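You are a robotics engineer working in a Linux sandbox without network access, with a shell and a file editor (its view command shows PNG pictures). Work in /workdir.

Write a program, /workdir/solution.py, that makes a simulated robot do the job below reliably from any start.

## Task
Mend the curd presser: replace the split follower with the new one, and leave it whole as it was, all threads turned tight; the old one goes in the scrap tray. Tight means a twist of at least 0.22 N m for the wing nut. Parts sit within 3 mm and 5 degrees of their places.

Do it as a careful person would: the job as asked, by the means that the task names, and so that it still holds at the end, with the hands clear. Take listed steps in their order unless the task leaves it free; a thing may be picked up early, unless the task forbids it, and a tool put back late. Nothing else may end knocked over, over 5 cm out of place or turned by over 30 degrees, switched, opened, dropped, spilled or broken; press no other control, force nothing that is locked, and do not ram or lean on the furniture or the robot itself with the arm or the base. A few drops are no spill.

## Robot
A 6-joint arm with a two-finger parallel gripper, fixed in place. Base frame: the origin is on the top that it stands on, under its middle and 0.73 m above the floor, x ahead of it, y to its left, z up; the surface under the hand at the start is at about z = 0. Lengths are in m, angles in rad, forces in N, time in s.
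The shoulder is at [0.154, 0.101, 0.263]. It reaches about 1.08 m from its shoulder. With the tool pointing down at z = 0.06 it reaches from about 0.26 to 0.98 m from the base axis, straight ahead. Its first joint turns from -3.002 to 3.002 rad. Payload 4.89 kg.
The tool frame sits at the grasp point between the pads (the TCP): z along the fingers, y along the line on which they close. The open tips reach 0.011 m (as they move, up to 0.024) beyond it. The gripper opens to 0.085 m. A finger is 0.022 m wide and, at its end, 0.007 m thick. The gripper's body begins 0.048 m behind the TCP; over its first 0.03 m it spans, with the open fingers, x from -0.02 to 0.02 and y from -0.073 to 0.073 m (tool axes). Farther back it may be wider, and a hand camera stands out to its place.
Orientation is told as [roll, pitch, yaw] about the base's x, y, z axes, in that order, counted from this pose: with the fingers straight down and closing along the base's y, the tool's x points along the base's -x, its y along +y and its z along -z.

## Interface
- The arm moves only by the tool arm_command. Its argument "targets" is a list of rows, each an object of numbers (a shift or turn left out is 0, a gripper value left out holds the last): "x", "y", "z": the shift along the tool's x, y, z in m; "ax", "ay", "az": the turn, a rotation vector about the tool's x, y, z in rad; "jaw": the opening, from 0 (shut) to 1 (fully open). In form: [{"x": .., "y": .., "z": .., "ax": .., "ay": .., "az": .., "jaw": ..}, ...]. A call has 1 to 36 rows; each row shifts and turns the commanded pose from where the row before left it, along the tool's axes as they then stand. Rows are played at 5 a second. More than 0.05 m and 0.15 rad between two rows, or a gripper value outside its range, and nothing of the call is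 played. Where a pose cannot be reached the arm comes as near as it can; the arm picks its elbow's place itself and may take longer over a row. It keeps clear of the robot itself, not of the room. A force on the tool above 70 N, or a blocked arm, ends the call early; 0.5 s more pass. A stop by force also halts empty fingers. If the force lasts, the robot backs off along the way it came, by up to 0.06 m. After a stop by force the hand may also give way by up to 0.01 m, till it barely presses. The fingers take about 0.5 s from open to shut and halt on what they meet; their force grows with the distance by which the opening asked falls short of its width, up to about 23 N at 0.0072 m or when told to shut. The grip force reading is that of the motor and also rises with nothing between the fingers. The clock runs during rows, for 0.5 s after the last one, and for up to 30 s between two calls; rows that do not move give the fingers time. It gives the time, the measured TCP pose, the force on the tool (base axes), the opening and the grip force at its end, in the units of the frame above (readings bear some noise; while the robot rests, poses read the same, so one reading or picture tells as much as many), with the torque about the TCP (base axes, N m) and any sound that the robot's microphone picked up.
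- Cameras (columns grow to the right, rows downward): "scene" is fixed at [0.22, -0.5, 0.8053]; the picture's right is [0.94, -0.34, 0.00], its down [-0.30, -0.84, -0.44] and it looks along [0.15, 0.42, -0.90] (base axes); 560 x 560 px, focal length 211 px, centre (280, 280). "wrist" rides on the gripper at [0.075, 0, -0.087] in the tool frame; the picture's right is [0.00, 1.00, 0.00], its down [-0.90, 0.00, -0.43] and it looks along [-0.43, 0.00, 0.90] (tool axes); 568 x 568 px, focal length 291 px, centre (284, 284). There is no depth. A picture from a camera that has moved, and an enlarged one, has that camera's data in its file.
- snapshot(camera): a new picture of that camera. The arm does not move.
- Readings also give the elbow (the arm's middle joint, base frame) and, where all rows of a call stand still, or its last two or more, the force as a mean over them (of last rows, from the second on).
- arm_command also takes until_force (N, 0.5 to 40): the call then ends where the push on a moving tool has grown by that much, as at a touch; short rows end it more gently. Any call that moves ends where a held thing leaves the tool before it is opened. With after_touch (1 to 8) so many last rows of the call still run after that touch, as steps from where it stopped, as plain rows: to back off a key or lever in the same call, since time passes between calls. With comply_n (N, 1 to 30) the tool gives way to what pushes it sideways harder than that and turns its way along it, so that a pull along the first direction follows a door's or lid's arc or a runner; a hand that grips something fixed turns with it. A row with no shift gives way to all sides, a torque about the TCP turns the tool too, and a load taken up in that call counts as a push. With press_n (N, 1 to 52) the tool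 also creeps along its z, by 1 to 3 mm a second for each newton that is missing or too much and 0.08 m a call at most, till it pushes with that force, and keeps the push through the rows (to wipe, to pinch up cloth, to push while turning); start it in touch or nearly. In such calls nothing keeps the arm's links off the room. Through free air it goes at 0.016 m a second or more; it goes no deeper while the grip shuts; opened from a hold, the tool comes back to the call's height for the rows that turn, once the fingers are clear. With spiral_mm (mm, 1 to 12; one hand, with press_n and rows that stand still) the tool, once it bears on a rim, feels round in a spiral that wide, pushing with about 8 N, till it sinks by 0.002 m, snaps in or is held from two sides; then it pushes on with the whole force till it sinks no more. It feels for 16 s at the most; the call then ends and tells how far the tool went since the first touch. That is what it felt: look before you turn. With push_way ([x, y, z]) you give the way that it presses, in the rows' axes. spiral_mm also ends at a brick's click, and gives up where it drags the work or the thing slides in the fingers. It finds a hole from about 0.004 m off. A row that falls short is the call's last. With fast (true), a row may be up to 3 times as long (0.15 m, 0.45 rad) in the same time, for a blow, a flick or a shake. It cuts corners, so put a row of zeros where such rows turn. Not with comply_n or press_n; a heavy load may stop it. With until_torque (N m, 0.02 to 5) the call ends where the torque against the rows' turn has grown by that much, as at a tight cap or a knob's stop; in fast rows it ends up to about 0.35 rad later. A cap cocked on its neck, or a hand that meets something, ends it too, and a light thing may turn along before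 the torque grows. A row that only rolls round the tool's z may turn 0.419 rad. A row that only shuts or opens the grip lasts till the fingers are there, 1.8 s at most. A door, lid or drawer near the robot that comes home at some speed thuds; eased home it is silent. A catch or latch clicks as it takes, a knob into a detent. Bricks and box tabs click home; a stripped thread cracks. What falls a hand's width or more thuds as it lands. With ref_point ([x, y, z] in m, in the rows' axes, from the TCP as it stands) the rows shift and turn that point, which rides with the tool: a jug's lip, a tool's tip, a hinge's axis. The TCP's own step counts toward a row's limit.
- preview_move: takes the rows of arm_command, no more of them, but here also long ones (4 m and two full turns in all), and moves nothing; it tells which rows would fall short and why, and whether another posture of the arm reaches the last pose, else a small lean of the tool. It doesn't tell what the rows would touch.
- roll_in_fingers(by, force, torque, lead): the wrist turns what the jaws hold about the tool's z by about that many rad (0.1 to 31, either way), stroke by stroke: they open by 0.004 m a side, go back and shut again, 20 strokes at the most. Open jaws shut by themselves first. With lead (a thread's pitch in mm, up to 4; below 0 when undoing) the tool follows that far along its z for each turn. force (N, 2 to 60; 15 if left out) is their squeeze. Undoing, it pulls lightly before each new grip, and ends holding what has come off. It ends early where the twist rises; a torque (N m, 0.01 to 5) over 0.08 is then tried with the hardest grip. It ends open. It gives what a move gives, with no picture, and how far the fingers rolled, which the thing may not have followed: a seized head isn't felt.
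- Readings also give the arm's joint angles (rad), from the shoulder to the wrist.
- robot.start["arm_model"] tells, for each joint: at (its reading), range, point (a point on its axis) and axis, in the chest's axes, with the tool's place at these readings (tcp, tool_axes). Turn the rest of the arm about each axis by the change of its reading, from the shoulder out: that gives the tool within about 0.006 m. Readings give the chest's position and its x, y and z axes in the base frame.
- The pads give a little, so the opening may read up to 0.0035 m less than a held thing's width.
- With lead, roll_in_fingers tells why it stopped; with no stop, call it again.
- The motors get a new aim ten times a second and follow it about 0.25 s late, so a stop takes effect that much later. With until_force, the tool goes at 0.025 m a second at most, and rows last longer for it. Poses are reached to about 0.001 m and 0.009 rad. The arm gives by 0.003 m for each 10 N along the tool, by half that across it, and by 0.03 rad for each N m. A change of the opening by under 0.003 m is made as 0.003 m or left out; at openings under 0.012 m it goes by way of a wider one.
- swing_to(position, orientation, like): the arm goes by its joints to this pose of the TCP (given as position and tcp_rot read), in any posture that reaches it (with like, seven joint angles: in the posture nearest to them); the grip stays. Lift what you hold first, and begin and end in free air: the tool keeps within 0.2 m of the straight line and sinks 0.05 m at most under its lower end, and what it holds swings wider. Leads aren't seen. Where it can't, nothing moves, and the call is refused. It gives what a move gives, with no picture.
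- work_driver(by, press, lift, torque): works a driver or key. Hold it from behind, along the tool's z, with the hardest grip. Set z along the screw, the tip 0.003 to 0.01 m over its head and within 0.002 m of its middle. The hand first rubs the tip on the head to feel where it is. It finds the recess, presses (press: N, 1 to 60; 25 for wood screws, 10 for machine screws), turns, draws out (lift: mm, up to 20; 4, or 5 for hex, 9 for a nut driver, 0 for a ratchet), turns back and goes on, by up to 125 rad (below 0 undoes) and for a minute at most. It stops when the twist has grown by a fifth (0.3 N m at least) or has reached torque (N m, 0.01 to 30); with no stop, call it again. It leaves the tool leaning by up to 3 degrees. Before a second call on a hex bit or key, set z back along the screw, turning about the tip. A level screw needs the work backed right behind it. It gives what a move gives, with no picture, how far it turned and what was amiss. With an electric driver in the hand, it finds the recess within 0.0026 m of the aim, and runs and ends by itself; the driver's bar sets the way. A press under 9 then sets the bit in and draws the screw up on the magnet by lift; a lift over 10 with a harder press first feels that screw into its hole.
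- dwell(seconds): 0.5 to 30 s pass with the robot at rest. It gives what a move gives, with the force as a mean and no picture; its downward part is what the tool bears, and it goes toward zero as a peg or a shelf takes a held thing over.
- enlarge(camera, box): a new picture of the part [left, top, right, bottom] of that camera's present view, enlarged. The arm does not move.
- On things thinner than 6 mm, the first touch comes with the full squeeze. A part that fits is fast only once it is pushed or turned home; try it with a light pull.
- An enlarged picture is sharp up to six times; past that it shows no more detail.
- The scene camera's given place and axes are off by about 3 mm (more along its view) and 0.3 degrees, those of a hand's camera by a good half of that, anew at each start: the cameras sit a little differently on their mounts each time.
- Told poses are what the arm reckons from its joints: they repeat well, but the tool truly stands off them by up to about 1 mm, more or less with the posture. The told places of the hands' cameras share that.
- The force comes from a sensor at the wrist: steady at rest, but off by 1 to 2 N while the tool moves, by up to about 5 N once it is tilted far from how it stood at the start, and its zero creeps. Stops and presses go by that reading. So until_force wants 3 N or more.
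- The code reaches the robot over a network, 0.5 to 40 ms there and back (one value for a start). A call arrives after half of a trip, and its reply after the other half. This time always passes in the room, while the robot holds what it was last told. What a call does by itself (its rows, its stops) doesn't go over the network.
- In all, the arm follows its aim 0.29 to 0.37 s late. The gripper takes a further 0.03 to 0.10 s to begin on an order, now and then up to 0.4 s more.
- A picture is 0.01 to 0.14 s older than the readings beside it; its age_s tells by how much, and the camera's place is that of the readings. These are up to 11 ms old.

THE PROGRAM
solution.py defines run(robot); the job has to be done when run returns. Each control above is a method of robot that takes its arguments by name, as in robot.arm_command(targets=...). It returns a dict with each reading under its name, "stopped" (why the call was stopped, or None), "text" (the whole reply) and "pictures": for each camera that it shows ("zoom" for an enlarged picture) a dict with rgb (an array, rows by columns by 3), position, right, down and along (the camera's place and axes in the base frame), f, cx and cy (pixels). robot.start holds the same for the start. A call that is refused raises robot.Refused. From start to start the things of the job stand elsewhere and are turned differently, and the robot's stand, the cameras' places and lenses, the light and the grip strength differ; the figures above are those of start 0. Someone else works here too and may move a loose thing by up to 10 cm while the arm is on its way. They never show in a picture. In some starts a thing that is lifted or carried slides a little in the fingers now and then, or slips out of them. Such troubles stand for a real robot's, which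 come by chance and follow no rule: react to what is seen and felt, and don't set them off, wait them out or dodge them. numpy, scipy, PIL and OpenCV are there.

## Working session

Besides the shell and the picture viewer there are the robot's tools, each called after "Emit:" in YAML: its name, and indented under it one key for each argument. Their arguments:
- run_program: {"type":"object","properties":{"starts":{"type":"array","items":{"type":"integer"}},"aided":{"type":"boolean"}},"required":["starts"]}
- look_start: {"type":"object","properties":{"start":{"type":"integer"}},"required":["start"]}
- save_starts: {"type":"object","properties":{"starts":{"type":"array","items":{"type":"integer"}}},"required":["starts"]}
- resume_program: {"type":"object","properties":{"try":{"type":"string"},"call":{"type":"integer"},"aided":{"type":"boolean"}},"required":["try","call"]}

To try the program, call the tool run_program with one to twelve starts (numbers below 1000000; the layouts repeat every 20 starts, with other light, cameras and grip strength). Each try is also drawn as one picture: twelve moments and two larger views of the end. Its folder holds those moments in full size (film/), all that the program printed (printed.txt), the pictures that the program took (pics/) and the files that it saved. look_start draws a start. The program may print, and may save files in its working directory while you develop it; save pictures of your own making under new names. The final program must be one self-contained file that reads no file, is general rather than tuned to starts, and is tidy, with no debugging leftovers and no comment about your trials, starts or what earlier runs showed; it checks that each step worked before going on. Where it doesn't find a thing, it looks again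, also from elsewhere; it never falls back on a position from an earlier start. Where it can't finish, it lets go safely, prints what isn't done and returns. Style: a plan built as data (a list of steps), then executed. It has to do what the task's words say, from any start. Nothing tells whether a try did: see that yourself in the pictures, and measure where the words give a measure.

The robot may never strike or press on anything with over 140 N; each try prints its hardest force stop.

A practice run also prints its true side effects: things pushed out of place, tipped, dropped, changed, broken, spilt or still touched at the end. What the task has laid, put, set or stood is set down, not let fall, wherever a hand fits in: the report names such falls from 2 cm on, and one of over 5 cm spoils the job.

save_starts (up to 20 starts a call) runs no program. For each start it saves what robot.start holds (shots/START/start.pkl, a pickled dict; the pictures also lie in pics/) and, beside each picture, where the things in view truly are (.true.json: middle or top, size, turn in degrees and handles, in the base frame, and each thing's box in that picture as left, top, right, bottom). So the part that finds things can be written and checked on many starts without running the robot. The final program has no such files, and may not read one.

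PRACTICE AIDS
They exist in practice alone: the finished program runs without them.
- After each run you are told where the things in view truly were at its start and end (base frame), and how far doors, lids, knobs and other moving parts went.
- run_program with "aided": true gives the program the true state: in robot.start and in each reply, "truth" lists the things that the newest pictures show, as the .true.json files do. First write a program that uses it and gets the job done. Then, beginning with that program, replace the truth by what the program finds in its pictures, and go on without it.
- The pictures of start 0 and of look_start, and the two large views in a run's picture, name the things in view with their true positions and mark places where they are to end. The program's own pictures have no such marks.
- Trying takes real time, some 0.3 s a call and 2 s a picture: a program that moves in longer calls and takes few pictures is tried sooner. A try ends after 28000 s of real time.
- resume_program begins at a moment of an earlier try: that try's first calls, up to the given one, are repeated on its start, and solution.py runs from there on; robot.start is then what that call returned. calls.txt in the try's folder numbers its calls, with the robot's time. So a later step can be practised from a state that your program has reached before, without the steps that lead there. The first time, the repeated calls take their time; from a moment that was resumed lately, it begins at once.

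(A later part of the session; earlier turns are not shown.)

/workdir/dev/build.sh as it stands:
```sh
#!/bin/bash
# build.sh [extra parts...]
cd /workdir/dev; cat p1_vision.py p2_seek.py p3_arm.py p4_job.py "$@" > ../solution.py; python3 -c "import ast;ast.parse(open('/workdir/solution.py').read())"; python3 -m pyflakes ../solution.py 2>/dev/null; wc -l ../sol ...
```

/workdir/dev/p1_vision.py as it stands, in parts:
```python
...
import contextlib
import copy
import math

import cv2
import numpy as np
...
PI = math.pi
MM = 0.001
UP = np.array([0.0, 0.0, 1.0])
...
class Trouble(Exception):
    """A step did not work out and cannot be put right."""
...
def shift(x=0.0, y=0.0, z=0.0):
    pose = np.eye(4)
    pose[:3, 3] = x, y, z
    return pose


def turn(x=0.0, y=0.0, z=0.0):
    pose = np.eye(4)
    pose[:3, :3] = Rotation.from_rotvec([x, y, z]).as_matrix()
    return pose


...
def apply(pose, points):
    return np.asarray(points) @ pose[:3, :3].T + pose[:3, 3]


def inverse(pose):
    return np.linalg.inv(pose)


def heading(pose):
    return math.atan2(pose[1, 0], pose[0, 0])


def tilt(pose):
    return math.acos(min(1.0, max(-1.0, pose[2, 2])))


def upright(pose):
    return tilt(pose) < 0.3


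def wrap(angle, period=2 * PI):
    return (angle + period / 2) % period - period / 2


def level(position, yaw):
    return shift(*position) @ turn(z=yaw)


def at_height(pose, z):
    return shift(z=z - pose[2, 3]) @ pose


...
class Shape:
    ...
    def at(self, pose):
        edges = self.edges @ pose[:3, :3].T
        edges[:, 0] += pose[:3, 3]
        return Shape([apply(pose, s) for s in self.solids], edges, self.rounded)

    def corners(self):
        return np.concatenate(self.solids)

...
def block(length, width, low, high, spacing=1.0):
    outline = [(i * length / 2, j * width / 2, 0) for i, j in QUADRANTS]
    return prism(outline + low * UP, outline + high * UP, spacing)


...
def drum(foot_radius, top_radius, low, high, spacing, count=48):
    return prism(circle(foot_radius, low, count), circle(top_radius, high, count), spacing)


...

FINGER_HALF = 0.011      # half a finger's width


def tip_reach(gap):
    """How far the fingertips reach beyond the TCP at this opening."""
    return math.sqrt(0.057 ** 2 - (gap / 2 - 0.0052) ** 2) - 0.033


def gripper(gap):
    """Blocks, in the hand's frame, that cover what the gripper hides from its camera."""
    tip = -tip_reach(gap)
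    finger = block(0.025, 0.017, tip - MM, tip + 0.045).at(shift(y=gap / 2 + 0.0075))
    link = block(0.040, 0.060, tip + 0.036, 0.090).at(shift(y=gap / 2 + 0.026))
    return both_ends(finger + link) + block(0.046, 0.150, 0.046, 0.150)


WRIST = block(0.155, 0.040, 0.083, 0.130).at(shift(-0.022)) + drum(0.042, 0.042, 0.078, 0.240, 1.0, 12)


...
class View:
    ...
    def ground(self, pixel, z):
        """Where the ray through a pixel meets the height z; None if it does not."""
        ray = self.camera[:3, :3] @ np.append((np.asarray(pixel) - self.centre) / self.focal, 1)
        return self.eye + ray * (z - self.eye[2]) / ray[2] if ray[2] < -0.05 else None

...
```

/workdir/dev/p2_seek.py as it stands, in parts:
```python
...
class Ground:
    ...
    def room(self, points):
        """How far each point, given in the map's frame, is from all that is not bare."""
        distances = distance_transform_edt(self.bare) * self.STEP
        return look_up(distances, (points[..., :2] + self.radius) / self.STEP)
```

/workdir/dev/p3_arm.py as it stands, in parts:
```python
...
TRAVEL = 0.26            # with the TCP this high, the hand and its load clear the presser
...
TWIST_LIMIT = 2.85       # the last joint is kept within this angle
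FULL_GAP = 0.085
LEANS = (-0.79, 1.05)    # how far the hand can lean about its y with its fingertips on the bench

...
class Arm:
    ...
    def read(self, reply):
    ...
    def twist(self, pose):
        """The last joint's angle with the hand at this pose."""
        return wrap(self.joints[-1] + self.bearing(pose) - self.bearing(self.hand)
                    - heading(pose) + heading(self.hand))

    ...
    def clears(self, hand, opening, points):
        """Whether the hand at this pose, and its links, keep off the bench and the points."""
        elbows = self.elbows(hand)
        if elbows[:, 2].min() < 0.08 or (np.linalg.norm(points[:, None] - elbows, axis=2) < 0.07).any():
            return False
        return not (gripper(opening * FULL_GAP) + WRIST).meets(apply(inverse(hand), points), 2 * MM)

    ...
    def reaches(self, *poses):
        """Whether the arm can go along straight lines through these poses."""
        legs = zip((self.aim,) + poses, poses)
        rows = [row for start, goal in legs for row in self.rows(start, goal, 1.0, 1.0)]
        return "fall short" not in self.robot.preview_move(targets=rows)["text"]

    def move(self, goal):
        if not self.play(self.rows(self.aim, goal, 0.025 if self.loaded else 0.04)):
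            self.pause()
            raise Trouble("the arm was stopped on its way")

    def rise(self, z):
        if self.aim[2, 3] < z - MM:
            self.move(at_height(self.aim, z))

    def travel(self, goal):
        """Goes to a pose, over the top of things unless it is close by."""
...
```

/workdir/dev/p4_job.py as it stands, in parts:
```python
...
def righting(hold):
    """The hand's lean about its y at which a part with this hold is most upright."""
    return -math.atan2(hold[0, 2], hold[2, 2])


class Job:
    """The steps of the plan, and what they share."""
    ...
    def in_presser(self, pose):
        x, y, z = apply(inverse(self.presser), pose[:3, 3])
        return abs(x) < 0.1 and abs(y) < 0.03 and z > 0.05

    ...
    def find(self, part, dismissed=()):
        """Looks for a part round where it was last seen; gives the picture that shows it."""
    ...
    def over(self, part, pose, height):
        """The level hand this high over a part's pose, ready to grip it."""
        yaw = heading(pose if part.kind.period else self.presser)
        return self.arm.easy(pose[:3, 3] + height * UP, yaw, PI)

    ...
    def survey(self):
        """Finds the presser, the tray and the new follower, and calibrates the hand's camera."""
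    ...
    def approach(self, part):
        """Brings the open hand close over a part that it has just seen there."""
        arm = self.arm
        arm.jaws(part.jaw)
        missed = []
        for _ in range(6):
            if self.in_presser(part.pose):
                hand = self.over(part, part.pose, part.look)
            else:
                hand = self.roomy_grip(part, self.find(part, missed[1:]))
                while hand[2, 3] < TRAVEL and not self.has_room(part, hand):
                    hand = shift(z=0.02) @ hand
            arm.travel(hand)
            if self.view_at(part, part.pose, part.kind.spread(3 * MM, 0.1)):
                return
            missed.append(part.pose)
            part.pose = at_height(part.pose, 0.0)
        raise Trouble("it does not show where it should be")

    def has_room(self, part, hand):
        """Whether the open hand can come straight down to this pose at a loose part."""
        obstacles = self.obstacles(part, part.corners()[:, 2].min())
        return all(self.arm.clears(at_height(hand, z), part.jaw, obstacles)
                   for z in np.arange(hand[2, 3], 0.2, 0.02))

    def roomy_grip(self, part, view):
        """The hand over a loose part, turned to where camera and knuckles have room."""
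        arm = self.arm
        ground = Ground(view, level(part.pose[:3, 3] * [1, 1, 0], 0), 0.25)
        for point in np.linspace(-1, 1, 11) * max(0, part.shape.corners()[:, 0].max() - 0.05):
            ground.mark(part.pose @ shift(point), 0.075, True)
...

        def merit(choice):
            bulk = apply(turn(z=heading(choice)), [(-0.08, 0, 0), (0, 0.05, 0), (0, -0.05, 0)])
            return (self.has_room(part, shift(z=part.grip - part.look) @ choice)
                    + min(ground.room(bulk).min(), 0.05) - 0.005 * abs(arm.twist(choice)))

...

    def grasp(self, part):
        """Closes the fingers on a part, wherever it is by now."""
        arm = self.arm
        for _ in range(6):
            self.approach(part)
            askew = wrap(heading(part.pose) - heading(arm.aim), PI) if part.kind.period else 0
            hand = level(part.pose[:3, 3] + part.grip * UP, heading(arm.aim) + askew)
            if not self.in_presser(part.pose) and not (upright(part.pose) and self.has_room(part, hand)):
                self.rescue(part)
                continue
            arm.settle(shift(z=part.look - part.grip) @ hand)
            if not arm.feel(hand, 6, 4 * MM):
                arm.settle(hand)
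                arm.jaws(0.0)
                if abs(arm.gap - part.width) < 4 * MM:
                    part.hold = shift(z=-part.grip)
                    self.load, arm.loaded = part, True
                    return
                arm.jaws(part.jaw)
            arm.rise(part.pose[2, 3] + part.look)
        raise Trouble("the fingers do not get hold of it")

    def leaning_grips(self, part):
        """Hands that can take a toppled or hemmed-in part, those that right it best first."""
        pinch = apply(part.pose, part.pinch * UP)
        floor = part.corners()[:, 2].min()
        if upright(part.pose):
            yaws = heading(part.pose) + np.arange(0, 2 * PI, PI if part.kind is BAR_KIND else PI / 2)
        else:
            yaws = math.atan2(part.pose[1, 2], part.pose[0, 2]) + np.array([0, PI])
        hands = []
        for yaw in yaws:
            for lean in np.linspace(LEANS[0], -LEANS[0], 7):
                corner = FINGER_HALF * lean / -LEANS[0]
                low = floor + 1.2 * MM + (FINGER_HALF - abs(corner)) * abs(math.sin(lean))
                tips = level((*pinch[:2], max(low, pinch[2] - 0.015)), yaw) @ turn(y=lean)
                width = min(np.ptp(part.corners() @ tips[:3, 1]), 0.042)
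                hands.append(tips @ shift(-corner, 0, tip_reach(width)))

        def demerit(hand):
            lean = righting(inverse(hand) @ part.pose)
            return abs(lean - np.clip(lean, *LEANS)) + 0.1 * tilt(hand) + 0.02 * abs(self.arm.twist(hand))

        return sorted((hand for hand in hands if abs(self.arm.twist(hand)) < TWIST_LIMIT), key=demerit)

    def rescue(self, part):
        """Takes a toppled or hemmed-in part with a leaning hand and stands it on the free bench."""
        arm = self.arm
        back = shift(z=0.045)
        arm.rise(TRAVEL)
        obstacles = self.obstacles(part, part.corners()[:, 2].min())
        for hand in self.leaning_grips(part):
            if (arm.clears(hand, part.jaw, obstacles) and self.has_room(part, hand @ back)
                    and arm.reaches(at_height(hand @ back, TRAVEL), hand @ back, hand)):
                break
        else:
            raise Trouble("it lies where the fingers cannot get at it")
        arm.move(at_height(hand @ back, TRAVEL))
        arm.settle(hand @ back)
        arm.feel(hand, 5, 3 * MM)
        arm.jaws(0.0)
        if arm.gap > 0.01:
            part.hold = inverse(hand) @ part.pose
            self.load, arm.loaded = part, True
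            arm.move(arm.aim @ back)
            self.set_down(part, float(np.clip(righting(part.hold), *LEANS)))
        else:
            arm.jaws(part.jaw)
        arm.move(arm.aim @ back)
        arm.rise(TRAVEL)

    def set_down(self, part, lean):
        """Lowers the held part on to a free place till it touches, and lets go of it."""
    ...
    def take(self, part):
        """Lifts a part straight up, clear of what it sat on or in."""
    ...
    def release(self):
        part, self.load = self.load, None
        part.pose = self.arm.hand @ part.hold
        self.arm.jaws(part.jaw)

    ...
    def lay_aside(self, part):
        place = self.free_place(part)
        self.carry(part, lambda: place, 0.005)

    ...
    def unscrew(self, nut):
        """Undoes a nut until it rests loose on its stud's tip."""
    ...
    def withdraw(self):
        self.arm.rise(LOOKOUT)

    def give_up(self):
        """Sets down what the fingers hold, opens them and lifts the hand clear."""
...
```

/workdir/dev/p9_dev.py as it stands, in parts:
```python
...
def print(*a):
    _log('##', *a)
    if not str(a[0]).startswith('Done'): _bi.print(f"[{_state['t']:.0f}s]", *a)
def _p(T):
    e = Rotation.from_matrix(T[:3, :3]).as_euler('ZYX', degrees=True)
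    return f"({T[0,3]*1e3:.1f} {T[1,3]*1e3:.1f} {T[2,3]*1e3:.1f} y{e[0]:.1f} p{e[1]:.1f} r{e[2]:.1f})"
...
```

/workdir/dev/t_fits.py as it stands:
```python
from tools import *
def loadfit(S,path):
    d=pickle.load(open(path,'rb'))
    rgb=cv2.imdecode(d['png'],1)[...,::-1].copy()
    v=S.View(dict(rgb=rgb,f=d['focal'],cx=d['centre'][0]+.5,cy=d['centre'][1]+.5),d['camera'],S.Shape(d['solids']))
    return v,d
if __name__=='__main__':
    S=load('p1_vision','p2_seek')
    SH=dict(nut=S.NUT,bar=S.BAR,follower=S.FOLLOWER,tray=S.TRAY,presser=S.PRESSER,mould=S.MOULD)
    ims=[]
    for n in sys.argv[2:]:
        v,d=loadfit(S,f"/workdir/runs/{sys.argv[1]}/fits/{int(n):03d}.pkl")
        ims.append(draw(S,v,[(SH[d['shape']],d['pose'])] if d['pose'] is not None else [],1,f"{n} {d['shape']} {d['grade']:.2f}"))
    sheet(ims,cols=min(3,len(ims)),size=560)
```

```bash
cd /workdir && python3 - <<'EOF'
import re
p='dev/p4_job.py'; s=open(p).read()

s=s.replace('''                hand = self.roomy_grip(part, self.find(part, missed[1:]))
                while hand[2, 3] < TRAVEL and not self.has_room(part, hand):
                    hand = shift(z=0.02) @ hand
''','''                hand = self.roomy_grip(part, self.find(part, missed[1:]))
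                while hand[2, 3] < TRAVEL and not self.can_descend(part, hand):
                    hand = shift(z=0.02) @ hand
''')
s=s.replace('''                   for z in np.arange(hand[2, 3], 0.2, 0.02))

''','''                   for z in np.arange(hand[2, 3], 0.2, 0.02))

    def can_descend(self, part, hand, *further):
        return self.has_room(part, hand) and self.arm.reaches(
            at_height(hand, max(hand[2, 3], self.arm.aim[2, 3])), hand, *further)

''')
old=s[s.index('        def merit(choice):'):s.index('    def grasp(self, part):')]
new='''        down = shift(z=part.grip - part.look)

        def demerit(choice):
            bulk = apply(turn(z=heading(choice)), [(-0.08, 0, 0), (0, 0.05, 0), (0, -0.05, 0)])
            return 0.005 * abs(arm.twist(choice)) - min(ground.room(bulk).min(), 0.05)

        hands = sorted((each for each in hands if abs(arm.twist(each)) < TWIST_LIMIT), key=demerit)
        return next((each for each in hands if self.can_descend(part, down @ each)), hands[0])

'''
s=s.replace('\n'+old,new)
s=s.replace('''            if not self.in_presser(part.pose) and not (upright(part.pose) and self.has_room(part, hand)):
''','''            if not (self.in_presser(part.pose) or upright(part.pose) and self.can_descend(part, hand)):
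''')
old=s[s.index('    def leaning_grips(self, part):'):s.index('        arm.move(at_height(hand @ back, TRAVEL))')]
new='''    def leaning_grips(self, part):
        """Hands that can take a toppled or hemmed-in part, those that right it best first."""
        pinch = apply(part.pose, part.pinch * UP)
        floor = part.corners()[:, 2].min()
        square = heading(part.pose if upright(part.pose) else part.pose @ turn(y=-PI / 2))
        choices = []
        for yaw, lean, aside in itertools.product(
                np.arange(0, 2 * PI, PI / 8), np.linspace(LEANS[0], -LEANS[0], 7), (0, -6 * MM, 6 * MM)):
            corner = np.clip(FINGER_HALF * lean / -LEANS[0] + aside, -FINGER_HALF, FINGER_HALF)
            low = floor + 1.2 * MM + FINGER_HALF * abs(math.sin(lean)) - corner * math.sin(lean)
            tips = level((*pinch[:2], max(low, pinch[2] - 0.015)), square + yaw) @ turn(y=lean)
            width = min(np.ptp(part.corners() @ tips[:3, 1]), 0.042)
            hand = tips @ shift(-corner, 0, tip_reach(width))
            hold = inverse(hand) @ part.pose
            demerit = (tilt(turn(y=righting(hold)) @ hold) + 0.5 * abs(wrap(yaw, PI / 2))
                       + 20 * abs(aside) + 0.1 * abs(lean) + 0.02 * abs(self.arm.twist(hand)))
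            if abs(self.arm.twist(hand)) < TWIST_LIMIT:
                choices.append((demerit, hand))
        return [hand for _, hand in sorted(choices, key=lambda choice: choice[0])]

    def rescue(self, part):
        """Takes a toppled or hemmed-in part with a leaning hand and stands it on the free bench."""
        arm = self.arm
        back = shift(z=0.045)
        arm.rise(TRAVEL)
        obstacles = np.concatenate([self.obstacles(part, part.corners()[:, 2].min()),
                                    apply(part.pose, part.shape.edges[:, 0])])
        for hand in self.leaning_grips(part):
            if arm.clears(hand, part.jaw, obstacles) and self.can_descend(part, hand @ back, hand):
                break
        else:
            raise Trouble("it lies where the fingers cannot get at it")
'''
s=s.replace(old,new)
s=s.replace('''self.set_down(part, float(np.clip(righting(part.hold), *LEANS)))''','''self.set_down(part, righting(part.hold))''')
s=s.replace('''    return -math.atan2(hold[0, 2], hold[2, 2])''','''    return float(np.clip(-math.atan2(hold[0, 2], hold[2, 2]), *LEANS))''')
open(p,'w').write(s)

p='dev/p1_vision.py'; s=open(p).read()
s=s.replace('import copy\n','import copy\nimport functools\nimport itertools\n')
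s=s.replace('''WRIST = block(0.155, 0.040, 0.083, 0.130).at(shift(-0.022)) + drum(0.042, 0.042, 0.078, 0.240, 1.0, 12)
''','''@functools.lru_cache
def whole_hand(opening):
    """The gripper at this opening, with its camera and the wrist."""
    return (gripper(opening * FULL_GAP) + block(0.155, 0.040, 0.083, 0.130).at(shift(-0.022))
            + drum(0.042, 0.042, 0.078, 0.240, 1.0, 12))
''')
s=s.replace('''FINGER_HALF = 0.011      # half a finger's width
''','''FINGER_HALF = 0.011      # half a finger's width
FULL_GAP = 0.085
''')
open(p,'w').write(s)
p='dev/p3_arm.py'; s=open(p).read()
s=s.replace('FULL_GAP = 0.085\n','')
s=s.replace('(gripper(opening * FULL_GAP) + WRIST).meets','whole_hand(opening).meets')
open(p,'w').write(s)
EOF
sed -n '/def roomy_grip/,/def set_down/p' dev/p4_job.py; cat dev/base.py | head -30; cat dev/t_lying.py | head -40
```

```text
    def roomy_grip(self, part, view):
        """The hand over a loose part, turned to where camera and knuckles have room."""
        arm = self.arm
        ground = Ground(view, level(part.pose[:3, 3] * [1, 1, 0], 0), 0.25)
        for point in np.linspace(-1, 1, 11) * max(0, part.shape.corners()[:, 0].max() - 0.05):
            ground.mark(part.pose @ shift(point), 0.075, True)
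        over = (*part.corners().mean(axis=0)[:2], part.corners()[:, 2].max() + 0.030)
        period = part.kind.period if upright(part.pose) else 0
        hand = arm.easy(over, heading(part.pose), period)
        hands = [hand @ turn(z=yaw) for yaw in np.arange(0, 2 * PI, period or PI / 8)]
        down = shift(z=part.grip - part.look)

        def demerit(choice):
            bulk = apply(turn(z=heading(choice)), [(-0.08, 0, 0), (0, 0.05, 0), (0, -0.05, 0)])
            return 0.005 * abs(arm.twist(choice)) - min(ground.room(bulk).min(), 0.05)

        hands = sorted((each for each in hands if abs(arm.twist(each)) < TWIST_LIMIT), key=demerit)
        return next((each for each in hands if self.can_descend(part, down @ each)), hands[0])

    def grasp(self, part):
        """Closes the fingers on a part, wherever it is by now."""
        arm = self.arm
        for _ in range(6):
            self.approach(part)
            askew = wrap(heading(part.pose) - heading(arm.aim), PI) if part.kind.period else 0
            hand = level(part.pose[:3, 3] + part.grip * UP, heading(arm.aim) + askew)
            if not (self.in_presser(part.pose) or upright(part.pose) and self.can_descend(part, hand)):
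                self.rescue(part)
                continue
            arm.settle(shift(z=part.look - part.grip) @ hand)
            if not arm.feel(hand, 6, 4 * MM):
                arm.settle(hand)
                arm.jaws(0.0)
                if abs(arm.gap - part.width) < 4 * MM:
                    part.hold = shift(z=-part.grip)
                    self.load, arm.loaded = part, True
                    return
                arm.jaws(part.jaw)
            arm.rise(part.pose[2, 3] + part.look)
        raise Trouble("the fingers do not get hold of it")

    def leaning_grips(self, part):
        """Hands that can take a toppled or hemmed-in part, those that right it best first."""
        pinch = apply(part.pose, part.pinch * UP)
        floor = part.corners()[:, 2].min()
        square = heading(part.pose if upright(part.pose) else part.pose @ turn(y=-PI / 2))
        choices = []
        for yaw, lean, aside in itertools.product(
                np.arange(0, 2 * PI, PI / 8), np.linspace(LEANS[0], -LEANS[0], 7), (0, -6 * MM, 6 * MM)):
            corner = np.clip(FINGER_HALF * lean / -LEANS[0] + aside, -FINGER_HALF, FINGER_HALF)
            low = floor + 1.2 * MM + FINGER_HALF * abs(math.sin(lean)) - corner * math.sin(lean)
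            tips = level((*pinch[:2], max(low, pinch[2] - 0.015)), square + yaw) @ turn(y=lean)
            width = min(np.ptp(part.corners() @ tips[:3, 1]), 0.042)
            hand = tips @ shift(-corner, 0, tip_reach(width))
            hold = inverse(hand) @ part.pose
            demerit = (tilt(turn(y=righting(hold)) @ hold) + 0.5 * abs(wrap(yaw, PI / 2))
                       + 20 * abs(aside) + 0.1 * abs(lean) + 0.02 * abs(self.arm.twist(hand)))
            if abs(self.arm.twist(hand)) < TWIST_LIMIT:
                choices.append((demerit, hand))
        return [hand for _, hand in sorted(choices, key=lambda choice: choice[0])]

    def rescue(self, part):
        """Takes a toppled or hemmed-in part with a leaning hand and stands it on the free bench."""
        arm = self.arm
        back = shift(z=0.045)
        arm.rise(TRAVEL)
        obstacles = np.concatenate([self.obstacles(part, part.corners()[:, 2].min()),
                                    apply(part.pose, part.shape.edges[:, 0])])
        for hand in self.leaning_grips(part):
            if arm.clears(hand, part.jaw, obstacles) and self.can_descend(part, hand @ back, hand):
                break
        else:
            raise Trouble("it lies where the fingers cannot get at it")
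        arm.move(at_height(hand @ back, TRAVEL))
        arm.settle(hand @ back)
        arm.feel(hand, 5, 3 * MM)
        arm.jaws(0.0)
        if arm.gap > 0.01:
            part.hold = inverse(hand) @ part.pose
            self.load, arm.loaded = part, True
            arm.move(arm.aim @ back)
            self.set_down(part, righting(part.hold))
        else:
            arm.jaws(part.jaw)
        arm.move(arm.aim @ back)
        arm.rise(TRAVEL)

    def set_down(self, part, lean):
import math, pickle
import numpy as np
from scipy.spatial.transform import Rotation as Rot
PI=math.pi
R0 = np.diag([-1.0, 1.0, -1.0])
def rot_of(rpy): return Rot.from_euler('xyz', rpy).as_matrix() @ R0
def down(yaw, lean=0.0): return rot_of([0,0,yaw]) @ Rot.from_rotvec([0,lean,0]).as_matrix()
class Arm:
    def __init__(s, robot):
        s.r = robot; s.yaw=None; s.take(robot.start); s.sync()
    def take(s, rep):
        s.last = rep
        s.mp = np.array(rep['position']); s.mR = rot_of(rep['tcp_rot'])
        return rep
    def sync(s):
        s.p=s.mp.copy(); s.R=s.mR.copy()
        j=s.last['joint angles']; y=s.last['tcp_rot'][2]; ref=j[0]-j[6]
        s.yaw=ref+(y-ref+PI)%(2*PI)-PI
    def cmd(s, rows, **kw):
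        rep=s.take(s.r.arm_command(targets=rows, **kw))
        for r in rows:
            s.p=s.p+s.R@np.array([r.get(k,0) for k in 'xyz'])
            s.R=s.R@Rot.from_rotvec([r.get(k,0) for k in ('ax','ay','az')]).as_matrix()
            s.yaw-=r.get('az',0)
        if rep['stopped'] or 'press_n' in kw or 'comply_n' in kw: s.sync()
        return rep
    def go(s, p, yaw=None, lean=0, jaw=None, step=0.04, **kw):
        p=np.array(p,float); yaw=s.yaw if yaw is None else yaw
        E=Rot.from_matrix(down(s.yaw).T@s.R).as_rotvec(); E1=np.array([0,lean,0.])
        n=max(1,math.ceil(max(np.linalg.norm(p-s.p)/step,(abs(yaw-s.yaw)+np.linalg.norm(E1-E))/0.14)))
from t_fits import *
S=load('p1_vision','p2_seek')
bf=S.best_fit
def spy(*a,**k):
    r=bf(*a,**k); spy.g=r[0]; return r
S.best_fit=spy
ims=[]
for run,n,c,rad in [('014_start5',44,(.129,-.52),.03),('014_start5',44,(.129,-.52),.45),('014_start5',45,(.157,-.531),.014),('014_start5',52,(.157,-.531),.16),('014_start5',53,(.153,-.531),.014),('014_start5',36,(.128,-.41),.03),('014_start6',43,(.57,.03),.16)]:
    v,d=loadfit(S,f"/workdir/runs/{run}/fits/{n:03d}.pkl")
    t=time.time(); p=S.sight(v,S.NUT_KIND,S.NUT_KIND.places(c,rad))
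    print(n,round(spy.g,2),None if p is None else (p[:3,3]*1e3,Rotation.from_matrix(p[:3,:3]).as_euler('ZYX',degrees=True)),round(time.time()-t,1))
    if n in (45,53): ims.append(draw(S,v,[(S.NUT,p)] if p is not None else []))
sheet(ims,cols=2,size=500)
```

```bash
cd /workdir && cat > dev/x_rescue.py <<'EOF'

def _topple(job, part, across, lean2):
    """pick leaning, set down leaning the other way"""
    arm = job.arm
    job.approach(part)
    orig = job.leaning_grips
    def grips(p):
        out = []
        for h in orig(p):
            hold = inverse(h) @ p.pose
            lean = math.atan2(hold[0, 2], hold[2, 2])
            along = abs(hold[1, 0])
            if lean > 0.7 and (across is None or abs(along - across) < 0.05): out.append(h)
        return out
    job.leaning_grips = grips
    global righting
    r0 = righting
    sd = job.set_down
    job.set_down = lambda p, lean: sd(p, lean2)
    try:
        job.rescue(part)
    finally:
        job.leaning_grips = orig; job.set_down = sd
    job.find(part)
    print('found', _p(part.pose), 'tilt', round(math.degrees(tilt(part.pose))))

def _run(robot):
    job = Job(robot)
    arm = job.arm
    job.survey()
    nut = job.parts["near nut"]; fol = job.parts["new follower"]
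    job.unscrew(nut)
    job.lay_aside(nut)
    for across, lean2 in ((1, 1.05), (1, 0.75), (0, 1.05)):
        try:
            print('topple nut', across, lean2)
            _topple(job, nut, across, lean2)
            job.lay_aside(nut)
            print('nut laid', _p(nut.pose))
        except Slipped:
            print('slipped'); nut.pose = level(arm.hand[:3, 3] * [1, 1, 0], 0); job.load = None; arm.rise(TRAVEL)
        except Trouble as t:
            print('TROUBLE', t); job.give_up(); break
    try:
        print('topple follower')
        _topple(job, fol, None, 1.05)
        job.lay_aside(fol)
        print('follower laid', _p(fol.pose))
    except Slipped:
        print('slipped')
    except Trouble as t:
        print('TROUBLE', t); job.give_up()
    try:
        print('nut by the board')
        place = job.presser @ shift(0.0, job.front * 0.089) @ turn(z=0.0)
        job.take(nut)
        arm.travel(job.over(nut, place, 0.26) @ shift(0, 0, 0))
        hand = job.over(nut, place, nut.grip)
        # come in from the side, sliding the nut is not needed: let it fall a little
        arm.travel(at_height(hand, 0.125))
        job.release(); arm.rise(TRAVEL)
        nut.pose = at_height(nut.pose, 0)
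        job.find(nut)
        print('found', _p(nut.pose), 'tilt', round(math.degrees(tilt(nut.pose))), 'rel', _p(inverse(job.presser) @ nut.pose))
        job.lay_aside(nut)
        print('nut laid', _p(nut.pose))
    except Slipped:
        print('slipped')
    except Trouble as t:
        print('TROUBLE', t); job.give_up()
    job.withdraw()
EOF
dev/build.sh p9_dev.py x_rescue.py
```

```text
1553 ../solution.py
```

Emit:
run_program:
  starts: [0,6]
  aided: true

```text
start 0: the program ran to its end; ended at 435 s after 330 calls; force stops 0; side effects: none; picture: runs/016_start0/film.png
truly, at the start (base frame, m): curd mould middle [0.3, -0.42, 0.062], turned -90.0 degrees; new follower middle [0.135, -0.546, 0.033], turned -158.0 degrees; cross bar middle [0.3, -0.42, 0.147], turned -90.0 degrees; wing nut middle [0.3, -0.335, 0.166], turned -90.0 degrees; wing nut middle [0.3, -0.505, 0.166], turned -90.0 degrees; split follower middle [0.3, -0.42, 0.105], turned -90.0 degrees; scrap top [0.405, -0.15, 0.004], turned -90.0 degrees
truly, at the end (base frame, m): curd mould middle [0.3, -0.42, 0.062], turned -90.0 degrees; new follower middle [0.13, -0.69, 0.033], turned -106.0 degrees; cross bar middle [0.3, -0.42, 0.147], turned -90.0 degrees; wing nut middle [0.13, -0.419, 0.011], turned -90.0 degrees; wing nut middle [0.3, -0.505, 0.166], turned -90.0 degrees; split follower middle [0.3, -0.42, 0.105], turned -90.0 degrees; scrap top [0.405, -0.15, 0.004], turned -90.0 degrees
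[194s] topple nut 1 1.05
[204s] TROUBLE it lies where the fingers cannot get at it
[206s] topple follower
[251s] found (132.7 -511.4 49.2 y-2.8 p0.0 r121.0) tilt 121
[328s] follower laid (129.8 -690.3 0.0 y-97.3 p0.0 r0.0)
[328s] nut by the board
[355s] found (211.5 -421.0 -0.0 y90.3 p0.0 r0.0) tilt 0 rel (0.4 -88.9 -0.0 y-179.6 p0.0 r0.0)
[433s] nut laid (130.3 -419.4 0.0 y-89.8 p0.0 r0.0)
end at 435.1 calls 330

start 6: the program crashed; ended at 628 s after 489 calls; force stops 0; side effects: none; picture: runs/016_start6/film.png
truly, at the start (base frame, m): curd mould middle [0.57, 0.2, 0.062], turned 0.0 degrees; new follower middle [0.811, 0.202, 0.033], turned -72.0 degrees; cross bar middle [0.57, 0.2, 0.147], turned 0.0 degrees; wing nut middle [0.485, 0.2, 0.166], turned 0.0 degrees; wing nut middle [0.655, 0.2, 0.166], turned 0.0 degrees; split follower middle [0.57, 0.2, 0.105], turned 0.0 degrees; scrap top [0.3, 0.305, 0.004], turned 0.0 degrees
truly, at the end (base frame, m): curd mould middle [0.57, 0.2, 0.062], turned 0.0 degrees; new follower middle [0.68, -0.063, 0.033], turned -44.0 degrees; cross bar middle [0.57, 0.2, 0.147], turned 0.0 degrees; wing nut middle [0.62, 0.03, 0.011], turned 0.0 degrees; split follower middle [0.57, 0.2, 0.105], turned 0.0 degrees; scrap top [0.3, 0.305, 0.004], turned 0.0 degrees
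[186s] topple nut 1 1.05
[235s] found (542.1 33.3 9.0 y88.2 p19.0 r92.0) tilt 92
[345s] nut laid (639.3 29.5 -0.0 y0.5 p0.0 r0.0)
[345s] topple nut 1 0.75
[393s] found (557.7 30.1 13.6 y93.4 p0.0 r125.0) tilt 125
[477s] nut laid (649.1 30.1 0.0 y-0.0 p0.0 r0.0)
[477s] topple nut 0 1.05
[523s] found (522.1 30.8 0.0 y-0.9 p0.0 r0.0) tilt 0
[557s] nut laid (619.2 29.8 0.0 y0.0 p0.0 r0.0)
[557s] topple follower
[602s] TROUBLE the arm was stopped on its way
[605s] nut by the board
[623s] TROUBLE it is nowhere to be seen
Traceback (most recent call last):
  File "solution.py", line 1479, in run
    _run(_Robot(robot))
    ~~~~^^^^^^^^^^^^^^^
  File "solution.py", line 1553, in _run
    job.withdraw()
    ~~~~~~~~~~~~^^
  File "solution.py", line 1363, in withdraw
    self.arm.rise(LOOKOUT)
    ~~~~~~~~~~~~~^^^^^^^^^
  File "solution.py", line 691, in rise
    self.move(at_height(self.aim, z))
    ~~~~~~~~~^^^^^^^^^^^^^^^^^^^^^^^^
  File "solution.py", line 687, in move
    raise Trouble("the arm was stopped on its way")
<run_path>.Trouble: the arm was stopped on its way
```

```bash
cd /workdir && grep -A100 "topple follower" runs/016_start6/log.txt | cut -c1-420 | sed -n '18,75p'; grep -A22 "topple nut" runs/016_start0/log.txt | cut -c1-300
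```

```text
432 t572.4 rescue.move n13 p 808.6 161.1 259.8 r 4 -794 1492 j7 -1.74 F[1.5, 0.3, -1.2] Tz0.14 g63.9  
433 t574.1 rescue.settle.move n5 p 808.3 162.0 84.1 r 3 -796 1492 j7 -1.74 F[1.0, -0.1, -1.1] Tz0.11 g63.9  
434 t577.8 rescue.feel n15{'until_force': 5} p 810.2 194.1 52.5 r 3 -794 1492 j7 -1.68 F[1.2, 0.0, -1.1] Tz0.13 g63.9  
435 t579.6 rescue.jaws n1 p 810.2 194.1 52.5 r 5 -794 1490 j7 -1.68 F[1.3, -0.4, -0.9] Tz0.16 g35.2  
436 t580.7 rescue.move n2 p 807.6 162.2 84.5 r 3 -794 1492 j7 -1.74 F[1.1, 0.4, -2.5] Tz0.12 g35.2  
437 t583.0 travel.rise.move n8 p 808.1 162.5 259.7 r 4 -792 1499 j7 -1.75 F[1.1, 0.0, -2.6] Tz0.07 g35.2  
438 preview_move free_place.travel.reaches every row is in reach
439 t586.1 free_place.travel.move n12 p 570.8 199.5 420.8 r 3 -3 1051 j7 -0.93 F[0.7, -0.3, -1.8] Tz-0.03 g35.2  
440 t587.2 free_place.look.pause n0 p 570.9 199.4 420.5 r 3 -3 1051 j7 -0.93 F[0.6, -0.1, -1.9] Tz-0.03 g35.2  
441 snapshot free_place.look.picture 
442 preview_move set_down.free_place.reaches would fall short: row 3, 4 (row 3: joint 3 at its end (1 is at the shoulder); short by 0.046 m and 0.227 rad; no clear posture reaches the last pose f
443 preview_move set_down.free_place.reaches would fall short: row 3, 4 (row 3: joint 3 at its end (1 is at the shoulder); short by 0.078 m and 0.367 rad; no clear posture reaches the last pose f
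444 preview_move set_down.free_place.reaches would fall short: row 3, 4 (row 3: joint 3 at its end (1 is at the shoulder); short by 0.037 m and 0.175 rad; no clear posture reaches the last pose f
445 preview_move set_down.free_place.reaches would fall short: row 3, 4 (row 3: joint 3 at its end (1 is at the shoulder); short by 0.11 m and 0.454 rad; no clear posture reaches the last pose fr
446 preview_move set_down.free_place.reaches would fall short: row 3, 4 (row 3: joint 3 at its end (1 is at the shoulder); short by 0.072 m and 0.314 rad; no clear posture reaches the last pose f
447 preview_move set_down.free_place.reaches would fall short: row 3, 4 (row 3: joint 3 at its end (1 is at the shoulder); short by 0.019 m and 0.087 rad; another posture of the arm reaches the l
448 preview_move set_down.free_place.reaches would fall short: row 2, 3, 4 (row 2: joint 3 at its end (1 is at the shoulder); short by 0.015 m and 0.052 rad; no clear posture reaches the last pos
449 preview_move set_down.free_place.reaches would fall short: row 3, 4 (row 3: joint 3 at its end (1 is at the shoulder); short by 0.105 m and 0.419 rad; no clear posture reaches the last pose f
450 preview_move set_down.free_place.reaches would fall short: row 3, 4 (row 3: joint 3 at its end (1 is at the shoulder); short by 0.057 m and 0.244 rad; no clear posture reaches the last pose f
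451 preview_move set_down.free_place.reaches would fall short: row 3, 4 (row 3: joint 3 at its end (1 is at the shoulder); short by 0.091 m and 0.367 rad; no clear posture reaches the last pose f
452 preview_move set_down.free_place.reaches would fall short: row 2, 3, 4 (row 2: joint 3 at its end (1 is at the shoulder); short by 0.006 m and 0.017 rad; no clear posture reaches the last pos
453 preview_move set_down.free_place.reaches would fall short: row 3, 4 (row 3: joint 3 at its end (1 is at the shoulder); short by 0.04 m and 0.175 rad; no clear posture reaches the last pose fr
454 preview_move set_down.free_place.reaches every row is in reach
455 preview_move set_down.travel.reaches every row is in reach
456 t591.4 set_down.travel.move n15 p 690.1 -60.0 259.3 r -4 1055 -2 j7 -0.11 F[0.0, -0.5, 0.1] Tz-0.05 g35.2  
457 t593.7 set_down.travel.move n8 p 690.2 -59.4 64.3 r -4 1055 -2 j7 -0.11 F[0.1, -0.9, 0.3] Tz-0.1 g35.2  
458 t597.3 rescue.set_down.feel n36{'until_force': 4} p 691.0 -59.7 46.1 r -4 1055 -2 j7 -0.11 F[0.0, -0.6, 1.8] Tz-0.04 g35.2 stopped in row 15: the force on the tool changed by as much as was asked; the commanded po 
459 t598.3 set_down.feel.pause n0 p 691.0 -59.7 46.1 r -3 1056 -2 j7 -0.11 F[-0.1, -0.6, 1.6] Tz-0.03 g35.2  
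460 t599.4 set_down.release.jaws n1 p 691.0 -59.7 46.1 r -3 1056 -2 j7 -0.11 F[0.1, -0.7, 1.4] Tz-0.07 g63.7  
461 t600.5 rescue.move n2 p 726.4 -58.6 67.3 r 6 1047 9 j7 -0.12 F[-0.2, -1.1, 1.3] Tz-0.14 g63.7  out of reach, approached as far as the arm can: row 2 (row 2: joint 3 at its end (1 is at the shoulder); short by 0.004 m and 0.0 rad)
462 t601.5 rescue.move.pause n0 p 725.5 -59.1 66.8 r 10 1050 10 j7 -0.12 F[0.3, -0.6, 1.4] Tz-0.06 g63.7  
## TROUBLE the arm was stopped on its way
463 t602.5 give_up.jaws n1 p 725.5 -59.1 66.8 r 10 1050 10 j7 -0.12 F[0.1, -0.5, 1.4] Tz-0.04 g63.7  
464 t603.6 give_up.rise.move n8 p 724.5 -59.4 127.7 r 12 1042 14 j7 -0.12 F[0.1, -0.3, 1.1] Tz-0.03 g63.7  out of reach, approached as far as the arm can: row 2 (row 2: joint 3 at its end (1 is at the shoulder); short by 0.013 m and 0.0 rad)
465 t604.6 rise.move.pause n0 p 724.3 -59.4 127.6 r 12 1044 14 j7 -0.12 F[0.2, -0.4, 1.3] Tz-0.04 g63.7  
## nut by the board
466 t605.7 grasp.approach.jaws n1 p 724.2 -59.4 127.5 r 12 1044 14 j7 -0.12 F[0.5, -0.4, 1.1] Tz-0.05 g51.5  
467 t606.7 lookouts.rise.move n4 p 722.2 -58.7 150.1 r 12 1042 14 j7 -0.12 F[0.4, -0.8, 0.9] Tz-0.1 g51.5  out of reach, approached as far as the arm can: row 1 (row 1: joint 3 at its end (1 is at the shoulder); short by 0.011 m and 0.0 rad)
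468 t607.7 rise.move.pause n0 p 722.1 -58.8 149.9 r 12 1042 14 j7 -0.12 F[0.4, -0.7, 1.0] Tz-0.09 g51.5  
469 t608.7 lookouts.rise.move n3 p 719.6 -58.8 173.5 r 2 1035 4 j7 -0.12 F[-0.1, -0.6, 1.1] Tz-0.05 g51.5  out of reach, approached as far as the arm can: row 1 (row 1: joint 3 at its end (1 is at the shoulder); short by 0.013 m and 0.0 rad)
470 t609.8 rise.move.pause n0 p 719.6 -58.9 173.7 r 2 1035 5 j7 -0.12 F[-0.1, -0.6, 1.0] Tz-0.05 g51.5  
471 t610.7 lookouts.rise.move n3 p 718.2 -58.8 192.7 r 2 1032 5 j7 -0.12 F[0.3, -0.5, 1.1] Tz-0.05 g51.5  out of reach, approached as far as the arm can: row 1 (row 1: joint 3 at its end (1 is at the shoulder); short by 0.01 m and 0.0 rad)
472 t611.7 rise.move.pause n0 p 717.9 -58.8 192.6 r 2 1032 5 j7 -0.12 F[0.1, -0.6, 1.0] Tz-0.07 g51.5  
473 t612.6 lookouts.rise.move n5 p 716.4 -58.2 203.2 r 1 1030 5 j7 -0.12 F[0.0, -0.5, 1.1] Tz-0.05 g51.5  out of reach, approached as far as the arm can: row 1 (row 1: joint 3 at its end (1 is at the shoulder); short by 0.023 m and 0.0 rad)
474 t613.6 rise.move.pause n0 p 716.4 -58.3 203.1 r 1 1030 5 j7 -0.12 F[-0.1, -0.4, 1.1] Tz-0.05 g51.5  
475 t614.5 lookouts.rise.move n4 p 715.1 -58.4 212.9 r 0 1026 3 j7 -0.12 F[0.0, -0.4, 1.2] Tz-0.06 g51.5  out of reach, approached as far as the arm can: row 1 (row 1: joint 3 at its end (1 is at the shoulder); short by 0.03 m and 0.0 rad)
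476 t615.5 rise.move.pause n0 p 715.0 -58.4 212.7 r 0 1028 4 j7 -0.12 F[0.1, -0.6, 1.1] Tz-0.08 g51.5  
477 t616.5 lookouts.rise.move n4 p 713.3 -58.6 224.8 r 0 1024 3 j7 -0.12 F[0.1, -0.5, 1.0] Tz-0.06 g51.5  out of reach, approached as far as the arm can: row 1 (row 1: joint 3 at its end (1 is at the shoulder); short by 0.025 m and 0.0 rad)
478 t617.5 rise.move.pause n0 p 713.4 -58.5 224.8 r 0 1024 3 j7 -0.12 F[0.2, -0.4, 1.1] Tz-0.03 g51.5  
479 t618.4 lookouts.rise.move n4 p 711.9 -58.0 235.9 r 4 1017 7 j7 -0.12 F[-0.1, -1.0, 1.2] Tz-0.11 g51.5  out of reach, approached as far as the arm can: row 1 (row 1: joint 3 at its end (1 is at the shoulder); short by 0.023 m and 0.0 rad)
480 t619.4 rise.move.pause n0 p 711.8 -58.1 236.1 r 4 1017 7 j7 -0.12 F[0.0, -0.9, 1.0] Tz-0.11 g51.5  
481 t620.3 lookouts.rise.move n4 p 709.9 -58.5 245.8 r 4 1017 7 j7 -0.12 F[0.3, -0.6, 0.9] Tz-0.08 g51.5  out of reach, approached as far as the arm can: row 1 (row 1: joint 3 at its end (1 is at the shoulder); short by 0.021 m and 0.0 rad)
482 t621.3 rise.move.pause n0 p 709.9 -58.4 245.6 r 4 1017 7 j7 -0.12 F[0.2, -0.5, 0.9] Tz-0.06 g51.5  
483 t622.2 lookouts.rise.move n3 p 708.1 -57.9 254.7 r 2 1014 7 j7 -0.12 F[-0.2, -0.5, 0.9] Tz-0.06 g51.5  out of reach, approached as far as the arm can: row 1 (row 1: joint 3 at its end (1 is at the shoulder); short by 0.029 m and 0.0 rad)
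484 t623.3 rise.move.pause n0 p 708.2 -57.9 254.8 r 2 1014 7 j7 -0.12 F[0.1, -0.8, 0.9] Tz-0.1 g51.5  
## TROUBLE it is nowhere to be seen
485 t624.4 give_up.jaws n1 p 708.2 -57.9 254.7 r 2 1014 7 j7 -0.12 F[0.2, -0.7, 0.9] Tz-0.08 g63.7  
486 t625.3 give_up.rise.move n3 p 705.7 -57.6 265.8 r 2 1011 7 j7 -0.12 F[0.3, -0.2, 1.0] Tz-0.03 g63.7  out of reach, approached as far as the arm can: row 1 (row 1: joint 3 at its end (1 is at the shoulder); short by 0.024 m and 0.0 rad)
## topple nut 1 1.05
122 t194.8 approach.jaws n1 p 129.5 -420.6 50.7 r 0 2 -1567 j7 -0.16 F[0.3, 0.9, 0.0] Tz-0.01 g51.3  
123 t196.7 lookouts.rise.move n6 p 129.9 -420.6 259.9 r 0 0 -1567 j7 -0.16 F[-0.5, 0.7, 0.5] Tz-0.01 g51.3  
124 t197.8 lookouts.travel.move n2 p 128.8 -420.2 260.1 r 0 2 -1728 j7 -0.00 F[-0.3, 0.3, -0.1] Tz-0.02 g51.3  
125 t198.8 lookouts.look.pause n0 p 129.0 -420.3 260.0 r 0 2 -1726 j7 -0.00 F[-0.2, 0.3, -0.2] Tz-0.01 g51.3  
126 snapshot lookouts.look.picture 
   FIT11 nut search.sight.best_fit s0.82 of1 (130.4 -421.0 0.0 y88.5 p0.0 r0.0)  TRUE [129, -420] z0 y90.0 t0
127 preview_move roomy_grip.can_descend.reaches every row is in reach
128 preview_move approach.can_descend.reaches every row is in reach
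129 t200.8 approach.travel.move n6 p 129.9 -420.4 51.2 r -4 5 -1601 j7 -0.12 F[-0.4, -0.3, 0.8] Tz0.01 g51.3  
130 t201.8 view_at.look.pause n0 p 129.9 -420.4 51.1 r -4 5 -1601 j7 -0.12 F[-0.4, -0.4, 0.9] Tz0.01 g51.3  
131 enlarge view_at.look.picture 
   FIT12 nut approach.view_at.best_fit s0.96 of1 (129.4 -420.1 0.0 y89.8 p0.0 r0.0)  TRUE [129, -420] z0 y90.0 t0
132 t203.8 rescue.rise.move n6 p 129.9 -420.9 259.6 r -4 3 -1601 j7 -0.12 F[-0.2, 0.6, 0.0] Tz-0.01 g51.3  
133 preview_move rescue.can_descend.reaches would fall short: row 1, 2, 3, 4, 5 (row 1: the arm would meet the robot's body; short by 0.001 m and 0.07 rad; no clear posture reaches the last pose
134 preview_move rescue.can_descend.reaches would fall short: row 1, 2, 3, 4, 5 (row 1: the arm would meet the robot's body; short by 0.001 m and 0.07 rad; no clear posture reaches the last pose
135 preview_move rescue.can_descend.reaches would fall short: row 1, 2, 3, 4, 5 (row 1: the arm would meet the robot's body; short by 0.002 m and 0.07 rad; no clear posture reaches the last pose
## TROUBLE it lies where the fingers cannot get at it
136 t205.0 give_up.jaws n1 p 129.9 -420.9 259.8 r -4 3 -1601 j7 -0.12 F[-0.3, 1.0, 0.1] Tz0.0 g64.0  
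137 t206.3 give_up.rise.move n3 p 130.0 -421.1 360.0 r -4 3 -1601 j7 -0.12 F[-0.5, 0.7, 0.2] Tz-0.01 g64.0  
## topple follower
138 t207.1 approach.jaws n1 p 130.0 -421.2 359.8 r -4 3 -1601 j7 -0.12 F[-0.7, 0.9, 0.2] Tz-0.01 g64.0  
139 preview_move lookouts.travel.reaches every row is in reach
```

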